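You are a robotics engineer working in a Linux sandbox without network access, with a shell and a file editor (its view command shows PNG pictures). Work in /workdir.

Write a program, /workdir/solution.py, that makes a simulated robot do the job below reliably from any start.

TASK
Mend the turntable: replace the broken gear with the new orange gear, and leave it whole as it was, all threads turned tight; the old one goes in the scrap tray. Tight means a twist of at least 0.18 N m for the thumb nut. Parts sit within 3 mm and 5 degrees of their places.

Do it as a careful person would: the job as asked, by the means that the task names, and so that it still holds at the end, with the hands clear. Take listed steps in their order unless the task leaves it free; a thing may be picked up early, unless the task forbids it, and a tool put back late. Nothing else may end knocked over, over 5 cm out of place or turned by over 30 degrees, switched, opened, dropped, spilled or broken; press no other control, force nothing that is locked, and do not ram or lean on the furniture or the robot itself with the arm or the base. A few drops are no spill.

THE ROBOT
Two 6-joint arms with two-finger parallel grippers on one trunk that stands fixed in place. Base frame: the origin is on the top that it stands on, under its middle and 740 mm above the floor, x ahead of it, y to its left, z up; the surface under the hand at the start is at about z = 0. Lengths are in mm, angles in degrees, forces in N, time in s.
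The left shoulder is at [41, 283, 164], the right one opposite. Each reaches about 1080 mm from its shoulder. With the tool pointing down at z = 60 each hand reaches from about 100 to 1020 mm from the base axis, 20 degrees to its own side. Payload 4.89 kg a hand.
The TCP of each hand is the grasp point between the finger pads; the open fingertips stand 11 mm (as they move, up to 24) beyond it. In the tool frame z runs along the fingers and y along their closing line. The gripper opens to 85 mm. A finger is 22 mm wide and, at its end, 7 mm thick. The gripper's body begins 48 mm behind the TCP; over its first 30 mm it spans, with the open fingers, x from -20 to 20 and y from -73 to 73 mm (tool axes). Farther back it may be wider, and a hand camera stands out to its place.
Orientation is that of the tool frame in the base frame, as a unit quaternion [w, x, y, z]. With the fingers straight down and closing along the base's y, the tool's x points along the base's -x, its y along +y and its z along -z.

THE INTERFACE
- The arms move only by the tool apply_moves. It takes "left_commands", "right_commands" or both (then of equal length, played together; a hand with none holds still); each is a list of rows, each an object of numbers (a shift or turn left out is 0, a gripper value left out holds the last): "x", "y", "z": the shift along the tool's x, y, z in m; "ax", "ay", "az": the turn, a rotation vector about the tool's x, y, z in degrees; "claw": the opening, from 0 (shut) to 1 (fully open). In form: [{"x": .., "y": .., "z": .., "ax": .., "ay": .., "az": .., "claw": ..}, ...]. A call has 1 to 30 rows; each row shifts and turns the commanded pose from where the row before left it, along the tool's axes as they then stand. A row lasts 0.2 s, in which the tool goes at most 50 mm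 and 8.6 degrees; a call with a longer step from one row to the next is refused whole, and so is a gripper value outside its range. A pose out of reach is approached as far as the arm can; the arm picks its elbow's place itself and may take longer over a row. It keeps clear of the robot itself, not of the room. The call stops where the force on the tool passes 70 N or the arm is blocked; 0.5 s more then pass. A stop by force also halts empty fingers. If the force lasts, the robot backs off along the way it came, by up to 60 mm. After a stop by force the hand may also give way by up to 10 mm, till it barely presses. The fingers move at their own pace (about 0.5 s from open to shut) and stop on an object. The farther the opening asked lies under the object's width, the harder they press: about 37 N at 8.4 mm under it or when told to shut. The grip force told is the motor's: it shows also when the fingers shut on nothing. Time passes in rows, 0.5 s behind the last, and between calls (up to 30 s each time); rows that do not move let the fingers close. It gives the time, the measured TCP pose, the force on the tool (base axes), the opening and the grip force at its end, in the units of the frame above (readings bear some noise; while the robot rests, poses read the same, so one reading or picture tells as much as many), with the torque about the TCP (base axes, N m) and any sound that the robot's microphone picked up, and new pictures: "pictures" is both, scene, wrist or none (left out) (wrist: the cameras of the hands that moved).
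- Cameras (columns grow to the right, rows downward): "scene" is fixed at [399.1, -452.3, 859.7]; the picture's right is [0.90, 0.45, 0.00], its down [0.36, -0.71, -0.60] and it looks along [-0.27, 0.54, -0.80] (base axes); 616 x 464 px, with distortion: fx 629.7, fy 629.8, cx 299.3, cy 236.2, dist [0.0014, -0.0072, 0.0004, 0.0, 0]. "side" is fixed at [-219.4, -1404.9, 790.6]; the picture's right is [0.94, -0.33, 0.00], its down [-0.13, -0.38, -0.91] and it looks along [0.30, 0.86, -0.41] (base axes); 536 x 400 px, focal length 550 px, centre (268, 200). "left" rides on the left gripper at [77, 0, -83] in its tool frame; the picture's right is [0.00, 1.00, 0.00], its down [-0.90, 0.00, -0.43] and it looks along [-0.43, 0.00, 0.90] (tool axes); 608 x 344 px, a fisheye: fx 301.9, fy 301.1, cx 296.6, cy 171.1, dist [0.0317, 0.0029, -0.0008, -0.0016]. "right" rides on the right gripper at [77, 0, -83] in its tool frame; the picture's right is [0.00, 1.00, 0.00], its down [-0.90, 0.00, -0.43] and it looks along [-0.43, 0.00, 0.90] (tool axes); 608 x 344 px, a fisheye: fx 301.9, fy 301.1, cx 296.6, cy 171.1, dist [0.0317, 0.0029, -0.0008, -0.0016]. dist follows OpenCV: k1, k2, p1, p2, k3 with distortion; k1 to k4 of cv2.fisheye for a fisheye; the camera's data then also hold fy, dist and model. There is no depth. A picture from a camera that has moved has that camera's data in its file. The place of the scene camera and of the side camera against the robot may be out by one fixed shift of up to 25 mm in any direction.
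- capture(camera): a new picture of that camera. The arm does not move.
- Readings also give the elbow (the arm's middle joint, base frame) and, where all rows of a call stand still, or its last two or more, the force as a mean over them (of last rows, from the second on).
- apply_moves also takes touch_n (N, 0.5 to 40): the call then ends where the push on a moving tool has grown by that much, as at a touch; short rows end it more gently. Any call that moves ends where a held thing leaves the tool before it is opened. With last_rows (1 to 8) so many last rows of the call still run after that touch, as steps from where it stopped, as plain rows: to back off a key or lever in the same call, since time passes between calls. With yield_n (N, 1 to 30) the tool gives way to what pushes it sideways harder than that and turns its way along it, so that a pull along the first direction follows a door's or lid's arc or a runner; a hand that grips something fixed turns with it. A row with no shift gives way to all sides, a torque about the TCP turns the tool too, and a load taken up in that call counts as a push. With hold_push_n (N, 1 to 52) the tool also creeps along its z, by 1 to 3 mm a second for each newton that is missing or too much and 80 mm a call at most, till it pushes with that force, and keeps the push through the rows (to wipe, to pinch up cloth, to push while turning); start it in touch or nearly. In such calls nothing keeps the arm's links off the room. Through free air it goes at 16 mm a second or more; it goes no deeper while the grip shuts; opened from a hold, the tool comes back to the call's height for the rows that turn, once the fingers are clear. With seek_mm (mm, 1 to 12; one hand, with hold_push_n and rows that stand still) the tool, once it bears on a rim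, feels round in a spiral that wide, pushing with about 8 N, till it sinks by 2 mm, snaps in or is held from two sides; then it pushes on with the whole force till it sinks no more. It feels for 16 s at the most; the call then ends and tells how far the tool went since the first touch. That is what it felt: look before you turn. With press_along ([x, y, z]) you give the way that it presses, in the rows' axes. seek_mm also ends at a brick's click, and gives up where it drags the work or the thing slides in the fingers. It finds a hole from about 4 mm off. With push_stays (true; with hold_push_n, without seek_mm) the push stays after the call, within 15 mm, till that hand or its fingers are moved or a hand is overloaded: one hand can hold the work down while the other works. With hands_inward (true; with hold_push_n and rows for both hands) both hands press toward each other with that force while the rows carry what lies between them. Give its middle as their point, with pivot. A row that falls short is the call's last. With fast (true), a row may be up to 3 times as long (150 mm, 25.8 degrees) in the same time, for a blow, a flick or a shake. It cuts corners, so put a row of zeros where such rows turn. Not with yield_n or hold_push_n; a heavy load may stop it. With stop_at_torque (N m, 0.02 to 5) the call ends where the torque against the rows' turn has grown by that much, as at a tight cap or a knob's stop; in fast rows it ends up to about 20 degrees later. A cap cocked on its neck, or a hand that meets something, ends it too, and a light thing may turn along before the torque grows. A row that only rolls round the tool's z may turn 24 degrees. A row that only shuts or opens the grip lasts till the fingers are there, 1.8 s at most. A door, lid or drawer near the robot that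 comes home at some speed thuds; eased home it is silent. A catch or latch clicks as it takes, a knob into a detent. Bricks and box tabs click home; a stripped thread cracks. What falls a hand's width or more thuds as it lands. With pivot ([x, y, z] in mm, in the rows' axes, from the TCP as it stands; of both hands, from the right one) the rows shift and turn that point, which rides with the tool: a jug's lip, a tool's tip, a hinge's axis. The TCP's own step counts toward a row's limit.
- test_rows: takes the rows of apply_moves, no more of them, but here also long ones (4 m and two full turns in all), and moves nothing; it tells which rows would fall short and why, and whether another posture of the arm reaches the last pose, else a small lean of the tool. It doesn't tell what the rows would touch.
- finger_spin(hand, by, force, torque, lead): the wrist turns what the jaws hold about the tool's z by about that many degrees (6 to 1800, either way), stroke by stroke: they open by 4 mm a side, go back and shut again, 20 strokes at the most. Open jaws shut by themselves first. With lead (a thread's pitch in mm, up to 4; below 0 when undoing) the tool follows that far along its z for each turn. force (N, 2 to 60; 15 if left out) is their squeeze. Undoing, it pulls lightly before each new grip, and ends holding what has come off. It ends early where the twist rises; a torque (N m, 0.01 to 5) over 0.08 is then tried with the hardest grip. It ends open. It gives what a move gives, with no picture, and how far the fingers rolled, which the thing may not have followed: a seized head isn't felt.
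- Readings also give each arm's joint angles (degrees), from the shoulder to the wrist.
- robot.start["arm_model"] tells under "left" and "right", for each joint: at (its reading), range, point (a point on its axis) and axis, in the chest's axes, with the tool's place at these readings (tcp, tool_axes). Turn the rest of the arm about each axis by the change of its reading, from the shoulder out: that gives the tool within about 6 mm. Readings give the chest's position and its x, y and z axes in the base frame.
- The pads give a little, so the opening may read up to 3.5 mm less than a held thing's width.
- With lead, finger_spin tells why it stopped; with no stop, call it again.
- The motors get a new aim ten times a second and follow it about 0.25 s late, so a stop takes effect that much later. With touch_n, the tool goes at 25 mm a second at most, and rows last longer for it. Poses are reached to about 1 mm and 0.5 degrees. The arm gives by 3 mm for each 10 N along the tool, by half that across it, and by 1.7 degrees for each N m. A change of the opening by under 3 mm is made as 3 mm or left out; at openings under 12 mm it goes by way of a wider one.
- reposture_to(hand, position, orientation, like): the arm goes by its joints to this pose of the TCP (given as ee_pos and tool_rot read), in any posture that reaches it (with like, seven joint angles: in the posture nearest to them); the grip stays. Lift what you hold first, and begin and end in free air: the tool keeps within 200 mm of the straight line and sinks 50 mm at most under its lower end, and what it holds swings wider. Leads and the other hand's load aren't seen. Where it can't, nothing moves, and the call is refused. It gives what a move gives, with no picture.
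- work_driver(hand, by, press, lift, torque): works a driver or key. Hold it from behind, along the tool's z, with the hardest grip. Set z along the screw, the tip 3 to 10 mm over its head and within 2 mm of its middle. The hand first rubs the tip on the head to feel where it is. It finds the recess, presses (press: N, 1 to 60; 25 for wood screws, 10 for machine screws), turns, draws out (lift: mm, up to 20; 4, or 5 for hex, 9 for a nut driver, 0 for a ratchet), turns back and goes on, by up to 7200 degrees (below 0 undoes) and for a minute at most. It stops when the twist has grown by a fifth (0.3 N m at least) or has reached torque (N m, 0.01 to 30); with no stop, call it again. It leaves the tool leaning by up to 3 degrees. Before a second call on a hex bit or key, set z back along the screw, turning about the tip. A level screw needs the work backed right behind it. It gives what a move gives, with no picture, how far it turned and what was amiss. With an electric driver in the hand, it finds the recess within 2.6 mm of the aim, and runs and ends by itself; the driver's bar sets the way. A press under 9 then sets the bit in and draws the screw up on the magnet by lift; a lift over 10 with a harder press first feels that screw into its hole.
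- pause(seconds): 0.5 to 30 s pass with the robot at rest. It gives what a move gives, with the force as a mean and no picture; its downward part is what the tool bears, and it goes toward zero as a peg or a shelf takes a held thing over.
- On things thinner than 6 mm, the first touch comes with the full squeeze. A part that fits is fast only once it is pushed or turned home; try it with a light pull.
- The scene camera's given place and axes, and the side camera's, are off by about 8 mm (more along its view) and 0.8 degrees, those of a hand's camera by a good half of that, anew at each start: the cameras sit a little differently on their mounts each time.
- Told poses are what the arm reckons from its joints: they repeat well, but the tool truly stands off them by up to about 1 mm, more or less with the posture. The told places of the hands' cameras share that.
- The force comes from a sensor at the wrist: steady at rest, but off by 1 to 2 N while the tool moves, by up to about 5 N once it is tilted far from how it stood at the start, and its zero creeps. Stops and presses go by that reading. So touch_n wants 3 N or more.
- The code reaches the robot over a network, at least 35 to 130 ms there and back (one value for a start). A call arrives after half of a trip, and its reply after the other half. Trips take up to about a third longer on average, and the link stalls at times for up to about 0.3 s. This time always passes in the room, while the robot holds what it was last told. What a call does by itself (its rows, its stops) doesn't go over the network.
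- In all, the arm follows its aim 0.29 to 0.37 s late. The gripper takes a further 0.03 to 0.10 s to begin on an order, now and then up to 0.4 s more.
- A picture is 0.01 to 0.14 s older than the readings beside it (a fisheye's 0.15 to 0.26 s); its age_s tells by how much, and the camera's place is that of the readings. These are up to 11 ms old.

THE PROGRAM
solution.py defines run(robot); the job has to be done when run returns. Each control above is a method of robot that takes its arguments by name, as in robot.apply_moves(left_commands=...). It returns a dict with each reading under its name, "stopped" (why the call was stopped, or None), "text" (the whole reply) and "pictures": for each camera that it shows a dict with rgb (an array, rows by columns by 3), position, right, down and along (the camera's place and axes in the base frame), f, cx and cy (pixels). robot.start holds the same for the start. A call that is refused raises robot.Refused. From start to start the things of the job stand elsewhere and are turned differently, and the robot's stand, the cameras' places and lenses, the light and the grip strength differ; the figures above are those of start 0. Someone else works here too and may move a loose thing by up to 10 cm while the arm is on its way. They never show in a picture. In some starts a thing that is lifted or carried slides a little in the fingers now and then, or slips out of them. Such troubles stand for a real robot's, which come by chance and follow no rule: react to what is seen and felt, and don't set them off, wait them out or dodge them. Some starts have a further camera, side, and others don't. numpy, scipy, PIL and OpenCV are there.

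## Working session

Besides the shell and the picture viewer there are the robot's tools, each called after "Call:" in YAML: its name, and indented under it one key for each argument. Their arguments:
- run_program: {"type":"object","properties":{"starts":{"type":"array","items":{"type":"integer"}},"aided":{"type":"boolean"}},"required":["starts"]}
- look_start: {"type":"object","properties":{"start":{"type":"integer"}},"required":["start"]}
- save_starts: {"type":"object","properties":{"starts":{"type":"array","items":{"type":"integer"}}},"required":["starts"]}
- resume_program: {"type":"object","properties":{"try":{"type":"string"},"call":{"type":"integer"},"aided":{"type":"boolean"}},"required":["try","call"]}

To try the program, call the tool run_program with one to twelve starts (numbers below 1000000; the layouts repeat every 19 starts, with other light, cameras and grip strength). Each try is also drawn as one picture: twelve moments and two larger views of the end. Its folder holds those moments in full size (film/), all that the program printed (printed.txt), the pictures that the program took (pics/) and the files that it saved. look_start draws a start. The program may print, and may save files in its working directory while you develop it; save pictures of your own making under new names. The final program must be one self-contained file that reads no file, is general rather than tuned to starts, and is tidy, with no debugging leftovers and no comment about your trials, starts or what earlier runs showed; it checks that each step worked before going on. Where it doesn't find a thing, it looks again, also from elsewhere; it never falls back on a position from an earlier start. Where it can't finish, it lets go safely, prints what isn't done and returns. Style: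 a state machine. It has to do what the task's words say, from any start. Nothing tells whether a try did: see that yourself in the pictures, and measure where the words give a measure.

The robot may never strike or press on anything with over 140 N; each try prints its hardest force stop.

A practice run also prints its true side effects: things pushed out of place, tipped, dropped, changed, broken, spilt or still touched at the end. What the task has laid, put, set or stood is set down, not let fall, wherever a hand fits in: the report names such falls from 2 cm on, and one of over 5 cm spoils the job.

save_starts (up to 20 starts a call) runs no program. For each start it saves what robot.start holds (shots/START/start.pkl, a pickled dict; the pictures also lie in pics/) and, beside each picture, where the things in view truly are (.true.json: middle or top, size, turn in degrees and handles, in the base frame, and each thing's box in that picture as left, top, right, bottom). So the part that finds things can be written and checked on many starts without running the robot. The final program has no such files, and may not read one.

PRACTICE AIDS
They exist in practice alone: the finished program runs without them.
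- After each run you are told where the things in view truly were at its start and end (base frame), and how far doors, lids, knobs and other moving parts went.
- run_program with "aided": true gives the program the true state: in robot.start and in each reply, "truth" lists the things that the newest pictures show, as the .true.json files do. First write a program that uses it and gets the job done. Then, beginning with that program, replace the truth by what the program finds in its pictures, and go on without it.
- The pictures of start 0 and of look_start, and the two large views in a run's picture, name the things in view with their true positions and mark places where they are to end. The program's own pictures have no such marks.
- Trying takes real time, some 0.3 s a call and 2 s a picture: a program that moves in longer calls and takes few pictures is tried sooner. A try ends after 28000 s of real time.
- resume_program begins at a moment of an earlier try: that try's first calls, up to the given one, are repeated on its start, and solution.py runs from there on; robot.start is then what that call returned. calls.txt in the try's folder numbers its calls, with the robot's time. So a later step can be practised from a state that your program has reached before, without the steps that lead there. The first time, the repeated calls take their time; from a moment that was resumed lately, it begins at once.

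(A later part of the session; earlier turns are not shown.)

```bash
cd /workdir/dev; cat p3_job.py | sed -n 1,480p
```

```text
# ---------------------------------------------------------------- getting about

SURVEY_Z, LOOK_Z = 380.0, 160.0
CARRY_GAP, EMPTY_GAP = 32.0, 60.0
SURVEY_STATIONS = (((230, -20), 0), ((230, 230), 0), ((330, -260), 0), ((400, 100), 0), ((250, 200), 150),
                   ((300, -150), 150), ((330, 230), 60))
SPARE_OPENING = 18.0
PARKED_PLANE = -110.0


@dataclass
class Grip:
    """Where the TCP stands and how the tool is turned to take a part, and the part's width there."""
    point: np.ndarray
    yaw: float
    lean: np.ndarray
    width: float


class Bench:
    """What is known of the things on the table, and how the hands get about over them."""

    def __init__(self, robot):
        self.right, self.left = Arm(robot, 'right'), Arm(robot, 'left')
        self.table = Table()
        self.housing = self.tray = None
        self.platter, self.bridge = make_platter(), make_bridge()
        self.near_nut, self.far_nut = self.nuts = make_nut('near nut', -STUD_U), make_nut('far nut', STUD_U)
        self.old_gear, self.new_gear = make_gear('broken gear', 'grey'), make_gear('new gear', 'orange')
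        self.parts = [self.platter, *self.nuts, self.bridge, self.old_gear, self.new_gear]

    def seat(self, part, yaw=0.0):
        return self.housing.carry(Pose.level(part.seat, yaw))

    def is_seated(self, part):
        return part.pose is not None and apart(part.pose.p, self.seat(part).p) < 3 and part.pose.p[2] > PLATE_Z - 3

    def is_in_tray(self, point):
        return self.tray is not None and np.all(np.abs(self.tray.local(point)) < (42, 32, 30))

    def heights(self, *ignored):
        lying = [p for p in self.parts if p.pose is not None and p not in (self.right.part, self.left.part, *ignored)]
        return self.table.heights(self.housing, self.tray, lying)

    @staticmethod
    def load_balls(part, tool):
        return np.column_stack([tool.carry(part.held).at(part.points), np.zeros(len(part.points))])

    def floors(self, arm, way, opening):
        """The lowest heights at which the hand and its load clear everything along a level way."""
        heights, floors = self.heights(), []
        for place, yaw, lean in way:
            balls, gap = arm.balls(at_height(place, 0), yaw, lean, opening), EMPTY_GAP
            if arm.part is not None:
                tool = Pose(at_height(place, 0), arm.axes(yaw, lean))
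                balls, gap = np.vstack([balls, self.load_balls(arm.part, tool)]), CARRY_GAP
            floors.append(max(self.table.lift_needed(heights, balls, 13.0), gap - min(balls[:, 2] - balls[:, 3])))
        return np.minimum(floors, SURVEY_Z)

    def travel(self, arm, point, yaw, lean=NO_LEAN, opening=None, settle=0):
        """Go to a point over whatever is in the way. A part is carried no higher than need be."""
        way = arm.way(point, yaw, lean)
        floors = ndimage.maximum_filter1d(self.floors(arm, way, max(arm.opening, opening or 0)), 3)
        direct = np.linspace(arm.place[2], point[2], len(way))
        if arm.part is not None:
            direct[1:-1] = 0
        steps = np.arange(len(way))
        levels = np.max(np.maximum(floors, direct) - 38.0 * np.abs(steps[:, None] - steps), axis=1)
        if levels[0] > arm.place[2] + 1:
            arm.rise(levels[0])
        path = [(at_height(place, z), yaw, lean) for (place, yaw, lean), z in zip(way[1:], levels[1:])]
        if levels[-1] > point[2] + 1:
            arm.glide(path, opening)
            arm.move(point, yaw, lean, settle=settle)
        else:
            arm.glide(path, opening, settle)

    def park_left(self):
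        if apart(self.left.place, self.left.folded(PARKED_PLANE)) > 20:
            self.right.rise(max(self.right.place[2], SURVEY_Z), opening=OPEN)
            self.left.swing(PARKED_PLANE)

    def look(self, point, yaw):
        arm = self.right
        point = arm.within_reach(np.array(point, float))
        self.travel(arm, point, arm.allowed(point, yaw, near=yaw), opening=OPEN, settle=3)
        return arm.view()

    def look_at(self, target, yaw, z=LOOK_Z, ahead=40):
        """Look at a place with the TCP about this far ahead of it, from where the hand has room."""
        arm, heights = self.right, self.heights()
        points = [arm.within_reach(at_height(target + heading(yaw) * shift, z + up))
                  for up in (0, 140) for shift in (ahead, 0, -ahead)]
        roomy = (point for point in points if self.table.clearance(heights, arm.balls(point, yaw, NO_LEAN, OPEN)) > 15)
        return self.look(next(roomy, points[-1]), yaw)

    def survey(self, station):
        view = self.look(at_height(station[0], SURVEY_Z), station[1])
        if self.housing is not None:
            self.table.note(view, self.housing)
        return view

    def along_bridge(self):
        return self.right.allowed(self.housing.p, self.housing.yaw, 180, near=self.right.plane(self.housing.p))

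    @staticmethod
    def top_grip(part, pose, yaw):
        return Grip(pose.p + UP * (part.tip + fingertip(part.width)), yaw, NO_LEAN, part.width)

    def room(self, arm, heights, grip):
        """How far the open hand stays from other things at this grip; far below zero if it is out of reach."""
        if not arm.reaches(grip.point, grip.yaw, grip.lean):
            return -100.0
        return self.table.clearance(heights, arm.balls(grip.point, grip.yaw, grip.lean, grip.width + SPARE_OPENING))

    def best_grip(self, arm, part):
        """The grip from above that leaves the hand most room at an upright part."""
        point, heights = part.pose.p, self.heights(part)
        liked = arm.allowed(point, self.housing.yaw, 180, near=arm.plane(point))
        if part is self.bridge:
            yaws = [arm.allowed(point, part.pose.yaw + liked - self.housing.yaw, near=liked)]
        else:
            yaws = [y for y in liked + np.arange(-180, 181, 15) if abs(y - arm.plane(point)) < WRIST_TWIST]
        return max((self.top_grip(part, part.pose, yaw) for yaw in yaws),
                   key=lambda grip: min(self.room(arm, heights, grip), 20) - 0.02 * abs(grip.yaw - liked))


# ---------------------------------------------------------------- finding things

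class Finder(Bench):
    """Finds and measures things with the right hand's camera."""

    def measure_housing(self):
        """Fit the top plate's outline in two pictures from opposite sides. Returns the pictures."""
        arm, housing = self.right, self.housing
        across = arm.allowed(housing.p, housing.yaw - 90, 180, near=0)
        views = [self.look_at(housing.p, yaw, 172.0)
                 for yaw in sorted((across, across + 180), key=lambda yaw: abs(yaw - arm.yaw))]
        for span, swing, cell in ((4, 2, 1.0), (20, 12, 1.5), (110, 36, 2.5)):
            start = sweep(views[0], PLATE_OUTLINE, housing, span, np.arange(-swing, swing + 1, cell), cell)
            pose, share = fit_outline(views, PLATE_OUTLINE, start, LEVEL, UP)
            if share > 0.5:
                for part in filter(self.is_seated, self.parts):
                    part.pose = pose.carry(housing.relative(part.pose))
                self.housing = pose
                return views if apart(pose.p, housing.p) < 25 else self.measure_housing()
        raise Stuck('the housing is not where it was')

    def measure_hex(self):
        """The pose of the hexagon on top of the teal gear's shaft."""
        views = self.measure_housing()
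        start = self.housing.carry(Pose.level((SHAFT_U, 0, SHAFT_Z)))
        start = sweep(views[0], HEX_OUTLINE, start, 1.5, np.arange(-30, 30, 5), 0.5)
        pose, share = fit_outline(views, HEX_OUTLINE, start, LEVEL, UP, (1.2, 0.8))
        if share < 0.4:
            raise Stuck('the top of the shaft does not show')
        return pose

    def measure_mesh(self):
        """The yaw, against the housing, at which a gear on the pin meshes with its two neighbours."""
        housing = self.housing
        view = self.look_at(housing.at((PIN_U, -25, 0)), housing.yaw - 90, 150.0)
        offsets = []
        for u, teeth, radii, colour, facing in ((PINION_U, PINION_TEETH, (13, 15.5), 'brass', 0),
                                                (SHAFT_U, TEAL_TEETH, (23.7, 26), 'teal', 180)):
            tooth, clarity = tooth_phase(view, housing.at((u, 0, TEETH_Z)), teeth, radii, colour)
            if clarity > 0.2:
                gap = wrap(tooth + 180 / teeth - housing.yaw - facing, 360 / teeth)
                offsets.append(np.exp(-1j * math.radians(gap * teeth)))
        return math.degrees(np.angle(sum(offsets))) / GEAR_TEETH

    def seen_height(self, part):
        """How far above its seat a part is seen. If it doesn't show there, it has gone astray."""
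        views = self.measure_housing()
        seat = self.seat(part)
        fits = [fit_outline(views, part.outline, Pose(seat.p + UP * z, seat.R), np.eye(3)) for z in (0, 3, 6, 12)]
        part.pose, share = max(fits, key=lambda fit: fit[1])
        if share < 0.33 or not self.is_seated(part):
            raise lost(part, 'does not show in its place')
        return part.pose.p[2] - seat.p[2]

    def search(self, spot, last):
        """Look over the whole table for a thing; of several, take the one nearest to its last place."""
        for station in sorted(SURVEY_STATIONS, key=lambda s: 0 if last is None else apart(s[0], last.p)):
            view = self.survey(station)
            found = spot(view, view.tool.p[:2], 520)
            if found:
                return min(found, key=lambda pose: 0 if last is None else apart(pose.p, last.p))
        return None

    def spotter(self, part):
        """A function that lists the places in a picture where this part may lie."""
        others = [p.pose for p in self.parts if p is not part and p.pose is not None and p.colour == part.colour]

        def spot(view, middle, span):
            return [pose for pose in spot_part(view, part, middle, span)
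                    if all(apart(pose.p, other.p) > 20 for other in others)
                    and np.any(np.abs(self.housing.local(pose.p)[:2]) > PLATE_HALF)]
        return spot

    def locate(self, part):
        """Find an upright part on the mat exactly, from close above."""
        spot = self.spotter(part)
        part.pose = part.pose or self.search(spot, None)
        if part.pose is None:
            raise Stuck(f'the {part.name} was not found')
        for attempt in range(4):
            last = part.pose
            yaw = self.best_grip(self.right, part).yaw - 90 * (part is self.bridge)
            view = self.look_at(last.p, yaw + 180 * (attempt == 2), LOOK_Z + 30 * (attempt % 2))
            rough = spot(view, last.p[:2], 200)
            exact = [pose for pose, share in (refine_part(view, part, p) for p in (*rough, last)) if share > 0.45]
            pose = min(exact or rough, key=lambda pose: apart(pose.p, last.p), default=None) or self.search(spot, last)
            if pose is None:
                break
            if part is self.platter:
                pose = Pose.level(pose.p, last.yaw + wrap(pose.yaw - last.yaw, 30))
            elif part is self.new_gear:
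                pose = Pose.level(pose.p, tooth_phase(view, pose.p + UP * 9, GEAR_TEETH, (19, 22), 'orange')[0])
            part.pose = pose
            if exact and apart(pose.p, last.p) < 15:
                return
        raise lost(part, 'does not lie as it was left')

    def locate_tray(self):
        """Find the tray exactly. Returns the picture."""
        for _ in range(4):
            if self.tray is not None:
                offset = self.tray.p - self.right.base
                view = self.look_at(self.tray.p, bearing(offset) + 180 * (np.linalg.norm(offset) < 260), 220.0)
                for pose in spot_tray(view, self.tray.p[:2], 220):
                    start = sweep(view, TRAY_OUTLINE, pose, 6, np.arange(-4, 4.5, 2), 1.5)
                    self.tray = fit_outline([view], TRAY_OUTLINE, start, LEVEL, UP)[0]
                    return view
            self.tray = self.search(spot_tray, self.tray) or self.tray
        raise Stuck('the scrap tray was not found')

    def lookalikes(self, part):
        """The known solids whose colour may be taken for this part's."""
        colours = ('grey', 'black') if part.colour in ('grey', 'black') else (part.colour,)
        solids = [p.pose.at(solid) for p in self.parts for solid in p.solids
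                  if p is not part and p.colour in colours and p.pose is not None]
        built_in = {'brass': [cylinder(17.0, PLATE_Z, TEETH_Z, PINION_U)],
                    'grey': [block(PLATE_HALF, 0, PLATE_Z), *(cylinder(6.0, PLATE_Z, STUD_Z, u)
                                                              for u in (-STUD_U, PIN_U, STUD_U))]}
        return solids + [self.housing.at(solid) for solid in built_in.get(part.colour, [])]

    def stray_pose(self, views, part, near):
        """The pose of a part in pictures from several sides, by its bore or else by its silhouettes; or None."""
        if part.underside is not None:
            taken = [p.pose.at(UP * p.height) for p in self.parts if p is not part and p.pose is not None]
            bores = [bore for bore in find_bores(views, part.colour)
                     if apart(bore, near) < 200 and all(np.linalg.norm(bore - other) > 8 for other in taken)]
            for bore in bores[:6]:
                pose, share = fit_at_bore(views, part, bore)
                if share > 0.55:
                    return pose
        fixtures = self.table.heights(None, None, [])
        silhouettes = [Silhouette(view, part, self.lookalikes(part)) for view in views]
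        for middle in carve(silhouettes, part, near, lambda points: self.table.grid.read(fixtures, points) == 0):
            pose, share = fit_silhouettes(silhouettes, part, middle)
            if share > 0.45:
                return fit_face(views, part, pose) if part.underside is None else pose
        return None

    def likely_places(self, part):
        """Where to look for a stray part: where it was last, where a survey shows its like, then everywhere."""
        last = part.pose
        yield last.at(part.waist)
        seen = self.search(self.spotter(part), last)
        if seen is not None:
            yield seen.p
        yield from sorted((at_height(spot, 0) for spot, _ in SURVEY_STATIONS[:4]), key=lambda spot: apart(spot, last.p))

    def locate_stray(self, part):
        """Find a part however it lies."""
        for near in self.likely_places(part):
            for _ in range(2):
                plane = self.right.plane(near)
                yaws = sorted(plane + np.array([-135, -45, 45, 135]), reverse=bool(self.right.yaw > plane))
                pose = self.stray_pose([self.look_at(near, yaw, 200.0, -60) for yaw in yaws], part, near)
                if pose is None:
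                    break
                if apart(pose.at(part.waist), near) < 70:
                    part.pose = pose if part is self.bridge else Pose(pose.p, leaning(pose.R[:, 2], part.pose.yaw))
                    return
                near = pose.at(part.waist)
        raise Stuck(f'the {part.name} was not found')


# ---------------------------------------------------------------- handling parts

SEATED_WITHIN = 1.5
RIGHT_REACH = 845.0
PITCHES = np.arange(-25.0, 66.0, 5.0)
TIGHTEN_TO = 0.26


class Handler(Finder):
    """Grips, carries, sets down, puts in and screws on parts."""

    def __init__(self, robot):
        super().__init__(robot)
        self.missed = []

    def close_on(self, arm, part, grip):
        """Come at a part along the fingers and shut them on it."""
        tool = Pose(grip.point, arm.axes(grip.yaw, grip.lean))
        before = tool.at((0, 0, tool.local(part.pose.at(part.points))[:, 2].min() - fingertip(grip.width) - 12))
        self.travel(arm, before, grip.yaw, grip.lean, min(grip.width + SPARE_OPENING, OPEN))
        arm.hover(before, grip.yaw, grip.lean)
        if arm.move(grip.point, lean=grip.lean, touch_n=6):
            raise Stuck(f'the fingers met something beside the {part.name}')
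        arm.grip(0, settle=2)
        if abs(arm.opening - grip.width + 1) > 4.5:
            raise Stuck(f'the fingers missed the {part.name}')
        held = arm.tool.relative(part.pose)
        across = held.at(part.points)[:, 1]
        part.held = Pose(held.p - [0, (across.min() + across.max()) / 2, 0], held.R)
        arm.part, arm.gripped = part, arm.opening

    def gauge(self, arm):
        """See how the held part sits in the fingers: first whether it has slid down, then where it is."""
        part, view, tool = arm.part, arm.view(), arm.tool
        pose = tool.carry(part.held)

        def fit(start, shifts):
            if part is self.platter:
                found, count = fit_dots(view, start, shifts, UP)
                return found, count / 12
            return fit_outline([view], part.outline, start, shifts, UP if part is self.bridge else ())

        free, _ = max((fit(Pose(pose.p - UP * z, pose.R), np.eye(3)) for z in (0, 3, 6, 9)), key=lambda f: f[1])
        pose, share = fit(free if free.p[2] < pose.p[2] - 1.3 else pose, LEVEL)
        if share < 0.5:
            raise Stuck(f'the {part.name} has shifted in the fingers')
        part.held = tool.relative(pose)

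    @staticmethod
    def tool_pose(arm, pose):
        """The place, yaw and lean of the tool that put the held part at this pose."""
        held = arm.part.held
        axes = pose.R @ held.R.T
        place = pose.p - axes @ held.p
        yaw, lean = arm.yaw_and_lean(axes)
        return place, arm.allowed(place, yaw), lean if np.linalg.norm(lean) > 1.0 else NO_LEAN

    @staticmethod
    def let_go(arm):
        """Open the fingers and draw them up, clear of the part."""
        part, arm.part = arm.part, None
        part.pose = arm.tool.carry(part.held)
        arm.grip(arm.opening + 14)
        arm.rise(arm.place[2] + part.height + 10)

    def set_down(self, arm, pose):
        part = arm.part
        place, yaw, lean = self.tool_pose(arm, pose)
        self.travel(arm, place + UP * 25, yaw, lean)
        arm.move(place - UP * 8, lean=lean, touch_n=3.5)
        if arm.tool.p[2] > place[2] + 12:
            raise Stuck(f'the {part.name} met something on its way down')
        self.let_go(arm)
        part.pose = Pose(at_height(part.pose.p, pose.p[2]), pose.R)

    def free_places(self, arm, part):
        """Level poses on bare mat with room for the part and for the hand, the best first."""
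        table, heights = self.table, self.heights(part)
        room = ndimage.distance_transform_edt(table.mat & (heights == 0)) * table.grid.cell
        points = table.points[::3, ::3].reshape(-1, 3)
        points = np.array([p for p in points[points[:, 0] < table.far_edge() - 160]
                           if all(310 < apart(p, a.base) < 740 for a in (arm, self.right))])
        spine, girth = (np.linspace(-90, 90, 9), 22) if part is self.bridge else ([0], part.radius)
        options = []
        for swing in ((0, -30, 30, -60, -90) if part is self.bridge else (0,)):
            along = np.outer(spine, heading(self.housing.yaw + swing))
            margins = table.grid.read(room, points[:, None] + along).min(1) - girth
            costs = np.linalg.norm(points - self.housing.p, axis=1) + abs(swing) + 5 * np.maximum(40 - margins, 0)
            options += [(costs[i], self.housing.yaw + swing, points[i]) for i in np.nonzero(margins > 12)[0]]
        for _, yaw, point in sorted(options, key=lambda option: option[0]):
            pose = Pose.level(point, yaw)
            grip = self.top_grip(part, pose, arm.allowed(point, yaw, 180, near=arm.plane(point)))
            if self.room(arm, heights, grip) > 15:
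                yield pose
        raise Stuck(f'there is no room for the {part.name}')

    def parking_place(self, arm, part):
        """A free place that a fresh picture shows to be free."""
        place = next(self.free_places(arm, part))
        for _ in range(4):
            self.table.note(self.look_at(place.p, 0.0, 240.0), self.housing)
            place, last = next(self.free_places(arm, part)), place
            if apart(place.p, last.p) < 40:
                break
        return place

    def lay_aside(self, arm):
        """Set the held part on bare mat, turned as near to upright as the hand can lean."""
        part, heights = arm.part, self.heights()
        pitch = max(PITCHES, key=lambda p: (arm.pitched(0, p) @ part.held.R)[2, 2] - 1e-5 * abs(p))
        for place in self.free_places(arm, part):
            plane = arm.plane(place.p)
            along = arm.allowed(place.p, place.yaw, 180, near=plane)
            for yaw in (along,) if part is self.bridge else (plane - 45, plane + 45):
                axes = arm.pitched(yaw, pitch) @ part.held.R
                pose = Pose(at_height(place.p - axes @ part.waist, -(part.points @ axes[2]).min()), axes)
                if self.room(arm, heights, Grip(*self.tool_pose(arm, pose), arm.opening)) > 15:
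                    self.set_down(arm, pose)
                    return

    def withdraw(self, arm):
        """Draw the held part straight up, off whatever it sits on or between."""
        part = arm.part
        top = arm.place[2] + self.table.lift_needed(self.heights(), self.load_balls(part, arm.tool), 5.0)
        for _ in range(5):
            if top < arm.place[2] + 1 or not arm.rise(top, step=5.0, touch_n=10):
                return
            arm.move(at_height(arm.tool.p, arm.place[2] - 2), lean=arm.lean)
        self.let_go(arm)
        raise Stuck(f'the {part.name} does not come off')

    def lift_out(self, part):
        if part in self.nuts:
            self.unscrew(part)
        else:
            self.close_on(self.right, part, self.top_grip(part, part.pose, self.along_bridge()))
        self.withdraw(self.right)

    def hand_for(self, part):
        return self.right if apart(part.pose.p, self.right.base) < RIGHT_REACH else self.left

    def fetch(self, part):
        """Take a part from the mat with the right hand; the left one first brings what lies too far for it."""
        arm = self.right
        self.locate(part)
        if self.hand_for(part) is not arm:
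            self.move_to_mat(part)
            self.locate(part)
        self.close_on(arm, part, self.best_grip(arm, part))
        arm.rise(arm.place[2] + CARRY_GAP, step=16.0)

    def stray_grips(self, arm, part):
        """Grips for a part however it lies: the fingertips' place, the tool's axes, the width and a cost.

        It is taken from its top if that can be done. Else it is taken across its waist,
        best with the hand leaning back, so that it can be turned up by leaning forward.
        """
        pose = part.pose
        if pose.tilt < 50 or part is self.platter:
            ways = (product((0, 180), (0,), (0, -45, 45, -85, 85)) if part is self.bridge
                    else product(range(0, 360, 15), (0, -20, 20, 40), (0,)))
            for spin, pitch, along in ways:
                axes = pose.R @ arm.pitched(spin, pitch)
                tips = pose.at((along, 0, part.tip + 1 + FINGER_HALF * math.sin(math.radians(abs(pitch)))))
                yield tips, axes, part.width, abs(pitch) / 10 + abs(along) / 30 + 4 * abs(axes[2, 1])
            return
        waist, points = pose.at(part.waist), pose.at(part.points)
        spins = range(0, 360, 15) if pose.tilt > 165 else range(0, 360, 90 if abs(pose.tilt - 90) < 15 else 180)
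        for spin, pitch in product(spins, (-25, 0, 25)):
            axes = arm.pitched(bearing(pose.R[:, 2]) + 180 + spin, pitch)
            depth = waist[2] - points[:, 2].min() - 1.5 - FINGER_HALF * abs(axes[2, 0])
            cost = (pitch + 25) / 15 + 4 * (spin != 0 and pose.tilt <= 165)
            yield waist + axes[:, 2] * min(depth, 6.0), axes, np.ptp(points @ axes[:, 1]), cost

    def stray_grip(self, arm, part):
        """The best of these grips that the arm has room for, or None. Those that have just failed count for less."""
        heights, options = self.heights(part), []
        for tips, axes, width, cost in self.stray_grips(arm, part):
            if width > OPEN - 10 or axes[2, 2] > -0.5:
                continue
            point = tips - axes[:, 2] * fingertip(width)
            yaw, lean = arm.yaw_and_lean(axes)
            twist = wrap(yaw - arm.plane(point))
            grip = Grip(point, arm.plane(point) + twist, lean, width)
            above_mat = min(z - radius for *_, z, radius in arm.balls(point, yaw, lean, width)) > 0.5
            room = self.room(arm, heights, grip)
            if above_mat and room > -6 and abs(twist) < WRIST_TWIST - 0.6 * np.linalg.norm(lean):
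                misses = sum(abs(wrap(yaw - old.yaw)) < 20 and apart(point, old.point) < 25 for old in self.missed)
```

```bash
cd /workdir/dev; cat p3_job.py | sed -n 480,840p
```

```text
                misses = sum(abs(wrap(yaw - old.yaw)) < 20 and apart(point, old.point) < 25 for old in self.missed)
                options.append((min(room, 6) - cost - 0.004 * abs(twist) - 6 * misses, grip))
        return max(options, key=lambda option: option[0], default=(0, None))[1]

    def lies_well(self, part):
        if part is self.old_gear and self.is_in_tray(part.pose.at(part.waist)):
            return True
        if part.pose.tilt > 10 or part.pose.p[2] > 2.5 or self.hand_for(part) is not self.right:
            return False
        part.pose = Pose.level(at_height(part.pose.p, 0), part.pose.yaw)
        return self.room(self.right, self.heights(part), self.best_grip(self.right, part)) > 6

    def drag_clear(self, arm, part):
        """Press the shut fingertips on a part that lies against the housing and drag it away."""
        middle, top = part.pose.at(part.waist), part.pose.at(part.points)[:, 2].max()
        if top > PLATE_Z or np.any(np.abs(self.housing.local(middle)[:2]) > np.add(PLATE_HALF, 75)):
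            raise Stuck(f'the {part.name} cannot be gripped')
        away = self.housing.R[:, 1] * np.sign(self.housing.local(middle)[1])
        point = at_height(middle + away * 8, top + fingertip(0))
        self.travel(arm, point + UP * 70, arm.allowed(point, bearing(away) + 180), opening=0)
        arm.rise(point[2] - 8, touch_n=4)
        arm.follow(arm.between(arm.aim, (arm.place + away * 50, arm.yaw, NO_LEAN), 5.0), hold_push_n=5)
        arm.rise(LOOK_Z)

    def move_to_mat(self, part):
        """Bring a part one step nearer to lying upright on bare mat, within the right hand's reach."""
        arm = self.hand_for(part)
        if arm is self.left:
            self.travel(self.right, at_height(SURVEY_STATIONS[2][0], SURVEY_Z), 0.0)
            arm.swing(arm.plane(part.pose.p))
        grip = self.stray_grip(arm, part)
        if part in self.nuts and self.is_seated(part):
            self.measure_housing()
            self.lift_out(part)
        elif grip is None:
            self.drag_clear(arm, part)
        else:
            self.missed.append(grip)
            self.close_on(arm, part, grip)
            arm.move(arm.place - arm.tool.R[:, 2] * 16, lean=arm.lean, touch_n=10)
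            self.withdraw(arm)
            self.missed.clear()
        if arm.part is not None:
            self.lay_aside(arm)
        self.park_left()

    def recover(self, part):
        """Get back a part wherever and however it lies, and leave it upright on the mat."""
        for _ in range(6):
            self.locate_stray(part)
            if self.lies_well(part):
                part.astray = False
                return
            self.move_to_mat(part)
        raise Stuck(f'the {part.name} does not come to lie upright')

    def insert(self, seat, entry, wiggle):
        """Lower the held part onto its seat; what it goes over begins at the entry height.

        Returns how far above the seat it came to rest.
        """
        arm, part = self.right, self.right.part

        def short():
            return arm.tool.carry(part.held).p[2] - seat.p[2]

        above = UP * (entry - seat.p[2] + 5)
        place, yaw, lean = self.tool_pose(arm, seat)
        self.travel(arm, place + above + UP * 8, yaw, lean, settle=3)
        self.gauge(arm)
        place, yaw, lean = self.tool_pose(arm, seat)
        arm.move(place + above + UP * 2, yaw, lean)
        arm.hover(place + above, yaw, lean)
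        for attempt in range(6):
            arm.rise(place[2] - 4, step=4.0, touch_n=6)
            if short() < SEATED_WITHIN:
                return short()
            if attempt % 2 == 0:
                arm.follow([arm.aim] * 3, hold_push_n=9, seek_mm=1.5 + attempt / 2)
                arm.adopt()
            else:
                swings = wiggle * np.sin(np.arange(1, 17) * math.pi / 8)
                arm.follow([(arm.place, arm.yaw + swing, arm.lean) for swing in swings], hold_push_n=6)
            if short() < SEATED_WITHIN:
                return short()
        raise Stuck(f'the {part.name} does not go home')

    def stroke_ends(self):
        plane = self.right.plane(self.right.place)
        return plane - WRIST_TWIST, plane + WRIST_TWIST

    def regrip(self, nut, yaw):
        """Let go of a nut on its stud, turn back and take it again."""
        arm = self.right
        arm.part = None
        arm.move(at_height(self.seat(nut).p, arm.tool.p[2]), opening=nut.width + 9)
        arm.roll(yaw)
        arm.grip(0, settle=1)
        arm.part = nut
        arm.check_hold()

    def unscrew(self, nut):
        """Undo a nut, stroke by stroke, until a light pull lifts it."""
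        arm = self.right
        self.close_on(arm, nut, self.top_grip(nut, nut.pose, arm.plane(nut.pose.p) - WRIST_TWIST))
        first, last = self.stroke_ends()
        for _ in range(14):
            arm.roll(last, THREAD_PITCH * (last - first) / 360)
            z = arm.tool.p[2]
            if arm.tool.carry(nut.held).p[2] > self.seat(nut).p[2] + 4.2 and not arm.rise(z + 5, step=2.0, touch_n=4):
                arm.roll(self.along_bridge())
                return
            self.regrip(nut, first)
        self.let_go(arm)
        raise Stuck(f'the {nut.name} does not come off')

    def screw_down(self, nut):
        """Run a nut down its stud and tighten it in small steps. Returns the twist that two readings reached."""
        arm, slack, twists = self.right, self.right.twist, [0.0, 0.0]
        self.close_on(arm, nut, self.top_grip(nut, nut.pose, arm.plane(nut.pose.p) + WRIST_TWIST))
        last, first = self.stroke_ends()
        for _ in range(20):
            swing = 23.9 if arm.tool.carry(nut.held).p[2] > self.seat(nut).p[2] + 2.0 else 11.0
            if arm.roll(last, -THREAD_PITCH * (arm.yaw - last) / 360, swing, stop_at_torque=0.08):
                idle = 0
                while arm.yaw - 3 > last and idle < 10 and sorted(twists)[-2] < TIGHTEN_TO:
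                    arm.roll(arm.yaw - 3, swing=1.5, settle=2)
                    twists.append(arm.twist - slack)
                    idle = idle + 1 if twists[-1] < 0.08 else 0
            if sorted(twists)[-2] >= TIGHTEN_TO:
                break
            if arm.yaw - 3 <= last:
                self.regrip(nut, first)
        self.let_go(arm)
        return sorted(twists)[-2]


# ---------------------------------------------------------------- the job

TRIES = 8


class Job(Handler):
    """The state machine. Each state does one step and checks it; after a setback it is entered again."""

    def __init__(self, robot):
        super().__init__(robot)
        self.platter_yaw = self.hex_yaw = 0.0

    def states(self):
        """Each state's name, with what it does and the state that follows it."""
        steps = [
            ('find the turntable', self.find_turntable),
            ('map the table', self.map_table),
            ('take off the platter', self.take_off_platter),
            ('take off the near nut', lambda: self.take_off(self.near_nut)),
            ('take off the far nut', lambda: self.take_off(self.far_nut)),
            ('take off the bridge', lambda: self.take_off(self.bridge)),
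            ('scrap the broken gear', self.scrap_old_gear),
            ('fit the new gear', self.fit_new_gear),
            ('fit the bridge', self.fit_bridge),
            ('fit the far nut', lambda: self.fit_nut(self.far_nut)),
            ('fit the near nut', lambda: self.fit_nut(self.near_nut)),
            ('fit the platter', self.fit_platter),
        ]
        following = [name for name, _ in steps[1:]] + ['done']
        return {name: (step, after) for (name, step), after in zip(steps, following)}

    def run(self, state='find the turntable'):
        states, setbacks = self.states(), 0
        while state != 'done' and setbacks < TRIES:
            step, after = states[state]
            try:
                self.put_in_order()
                self.enter(state)
                step()
                state, setbacks = after, 0
            except Stuck as trouble:
                setbacks += 1
                print(f'{state}: {trouble}')
        if state != 'done':
            print('not done:', ', '.join(list(states)[list(states).index(state):]))
        for arm in (self.right, self.left):
            self.stand_clear(arm)

    def enter(self, state):
        pass

    def put_in_order(self):
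        """Free both hands, park the left arm and get back any part that has gone astray."""
        for arm in (self.right, self.left):
            self.free_hand(arm)
        self.park_left()
        for part in self.parts:
            if part.astray:
                self.recover(part)

    def free_hand(self, arm):
        if arm.part is not None:
            self.withdraw(arm)
            self.lay_aside(arm)
        elif arm.place[2] < LOOK_Z - 15:
            arm.grip(min(max(arm.opening + 14, 40.0), OPEN))
            arm.move(arm.place - arm.tool.R[:, 2] * 20, lean=arm.lean, touch_n=10)
            arm.move(at_height(arm.place, LOOK_Z))

    def put_down_here(self, arm):
        if arm.part is not None:
            arm.rise(10.0, touch_n=4)
            self.let_go(arm)

    def stand_clear(self, arm):
        """End with an empty hand, high over the table. What can't be laid aside is put down where it is."""
        for way_out in (self.free_hand, self.put_down_here):
            try:
                way_out(arm)
                arm.rise(max(arm.place[2], 300.0), opening=OPEN)
                return
            except Stuck as trouble:
                print(trouble)

    def find_turntable(self):
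        """Find the platter, calibrate the right hand's camera on its dots and see how the turntable stands."""
        z = self.platter.seat[2]
        for station in SURVEY_STATIONS:
            first = self.survey(station)
            rough = spot_platter(first, z)
            if rough is not None:
                break
        else:
            raise Stuck('the turntable was not found')
        views = [first] + [self.look(at_height(rough.p + [x, y, 0], height), yaw) for x, y, height, yaw in (
            (0, 0, 190, -80), (20, -70, 175, 0), (20, 70, 175, 0), (50, 0, 175, 90), (-50, -20, 260, 90),
            (0, 0, 175, 180))]
        result = calibrate(views, z)
        if result is None:
            raise Stuck('the camera could not be calibrated on the platter')
        self.right.mount, platter = result
        ring = Grid(platter.p[:2], 150, 2.0).at(86.0)
        blue = [ring[is_colour(view.colours(ring), 'blue') & view.shows(ring)] for view in views[1:]]
        blue = np.concatenate(blue) - platter.p
        blue = blue[np.abs(np.hypot(blue[:, 0], blue[:, 1]) - 100) < 18]
        if len(blue) < 100:
            raise Stuck('the bridge does not show')
        yaw = bearing(-np.median(blue, axis=0))
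        self.housing = Pose.level(at_height(platter.p - heading(yaw) * SHAFT_U, 0), yaw)
        for part in (*self.nuts, self.bridge, self.old_gear):
            part.pose = self.seat(part)
        self.platter.pose = platter

    def map_table(self):
        for station in SURVEY_STATIONS[:4]:
            view = self.survey(station)
            middle = view.tool.p[:2]
            self.tray = self.tray or next(iter(spot_tray(view, middle, 520)), None)
            gears = self.spotter(self.new_gear)(view, middle, 520)
            self.new_gear.pose = self.new_gear.pose or next(iter(gears), None)

    def take_off_platter(self):
        platter = self.platter
        if self.is_seated(platter):
            place = self.parking_place(self.right, platter)
            pose = spot_platter(self.look(at_height(platter.pose.p, 180), self.along_bridge()), platter.seat[2])
            if pose is None:
                raise lost(platter, 'is not on the turntable')
            platter.pose = Pose.level(pose.p, platter.pose.yaw + wrap(pose.yaw - platter.pose.yaw, 30))
            self.housing = Pose(at_height(pose.p - self.housing.R[:, 0] * SHAFT_U, 0), self.housing.R)
            for part in (*self.nuts, self.bridge, self.old_gear):
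                part.pose = self.seat(part)
            self.platter_yaw = platter.pose.yaw
            self.lift_out(platter)
            self.set_down(self.right, Pose.level(place.p, platter.pose.yaw))
        self.hex_yaw = self.measure_hex().yaw

    def take_off(self, part):
        if self.is_seated(part):
            place = self.parking_place(self.right, part)
            self.measure_housing()
            self.lift_out(part)
            yaw = place.yaw if part is self.bridge else self.right.tool.carry(part.held).yaw
            self.set_down(self.right, Pose.level(place.p, yaw))

    def scrap_old_gear(self):
        gear = self.old_gear
        self.locate_tray()
        if self.is_in_tray(gear.pose.at(gear.waist)):
            return
        if self.is_seated(gear):
            self.measure_housing()
            self.lift_out(gear)
        else:
            self.fetch(gear)
        self.set_down(self.right, Pose.level(self.tray.p + UP * TRAY_FLOOR, gear.pose.yaw))
        view = self.locate_tray()
        if not any(self.is_in_tray(pose.p) for pose in spot_part(view, gear, self.tray.p[:2], 120)):
            raise lost(gear, 'is not in the tray')

    def fit_new_gear(self):
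        arm, gear = self.right, self.new_gear
        if not self.is_seated(gear):
            self.measure_housing()
            seat = self.seat(gear, self.measure_mesh())
            self.fetch(gear)
            in_line = arm.tool.carry(gear.held).yaw + self.along_bridge() - arm.true_yaw
            self.insert(Pose.level(seat.p, in_line + wrap(seat.yaw - in_line, 360 / GEAR_TEETH)), PIN_Z, 13.0)
            self.let_go(arm)
            gear.pose = seat
        views = self.measure_housing()
        web = gear.pose.at(circle(14.5, 12.0)[None, :, :3])
        if min(is_colour(view.colours(web), gear.colour).mean() for view in views) < 0.7:
            raise lost(gear, 'is not on its pin')

    def fit_bridge(self):
        bridge = self.bridge
        if not self.is_seated(bridge):
            self.measure_housing()
            self.fetch(bridge)
            self.insert(self.seat(bridge), SHAFT_Z, 1.0)
            self.let_go(self.right)
            bridge.pose = self.seat(bridge)
        if abs(self.seen_height(bridge)) > 2.0:
            raise lost(bridge, 'is not down on its posts')

    def fit_nut(self, nut):
        arm = self.right
        if not self.is_seated(nut):
            self.measure_housing()
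            self.fetch(nut)
            start = self.seat(nut).p + UP * THREAD_START
            yaw = arm.tool.carry(nut.held).yaw + arm.plane(start) + WRIST_TWIST - arm.true_yaw
            if self.insert(Pose.level(start, yaw), STUD_Z, 5.0) < -2.8:
                raise lost(nut, 'does not catch the thread')
            arm.roll(self.stroke_ends()[0], -THREAD_PITCH, stop_at_torque=0.12, settle=2)
            self.let_go(arm)
        self.seen_height(nut)
        if self.screw_down(nut) < TIGHTEN_TO or self.seen_height(nut) > SEATED_WITHIN:
            raise lost(nut, 'did not come tight')

    def fit_platter(self):
        arm, platter = self.right, self.platter
        if not self.is_seated(platter):
            hexagon = self.measure_hex()
            self.fetch(platter)
            yaw = self.platter_yaw + wrap(hexagon.yaw - self.hex_yaw, 60)
            try:
                self.insert(Pose.level(at_height(hexagon.p, platter.seat[2]), yaw), SHAFT_Z, 8.0)
            except Stuck:
                self.platter_yaw += 30  # the dots repeat twice as often as the hexagon
                raise
            turned = wrap(arm.tool.carry(platter.held).yaw - self.platter_yaw, 60)
            if abs(turned) > 2:
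                arm.roll(arm.yaw - turned, swing=2.0, settle=2, stop_at_torque=0.15)
            self.let_go(arm)
        view = self.look(at_height(platter.pose.p, 180), self.along_bridge())
        platter.pose, count = fit_dots(view, Pose.level(self.seat(platter).p, platter.pose.yaw), np.eye(3), np.eye(3))
        if count < 12 or np.linalg.norm(platter.pose.p - self.seat(platter).p) > 2.5 or platter.pose.tilt > 3:
            raise lost(platter, 'is not in its seat')


def run(robot):
    Job(robot).run()
```

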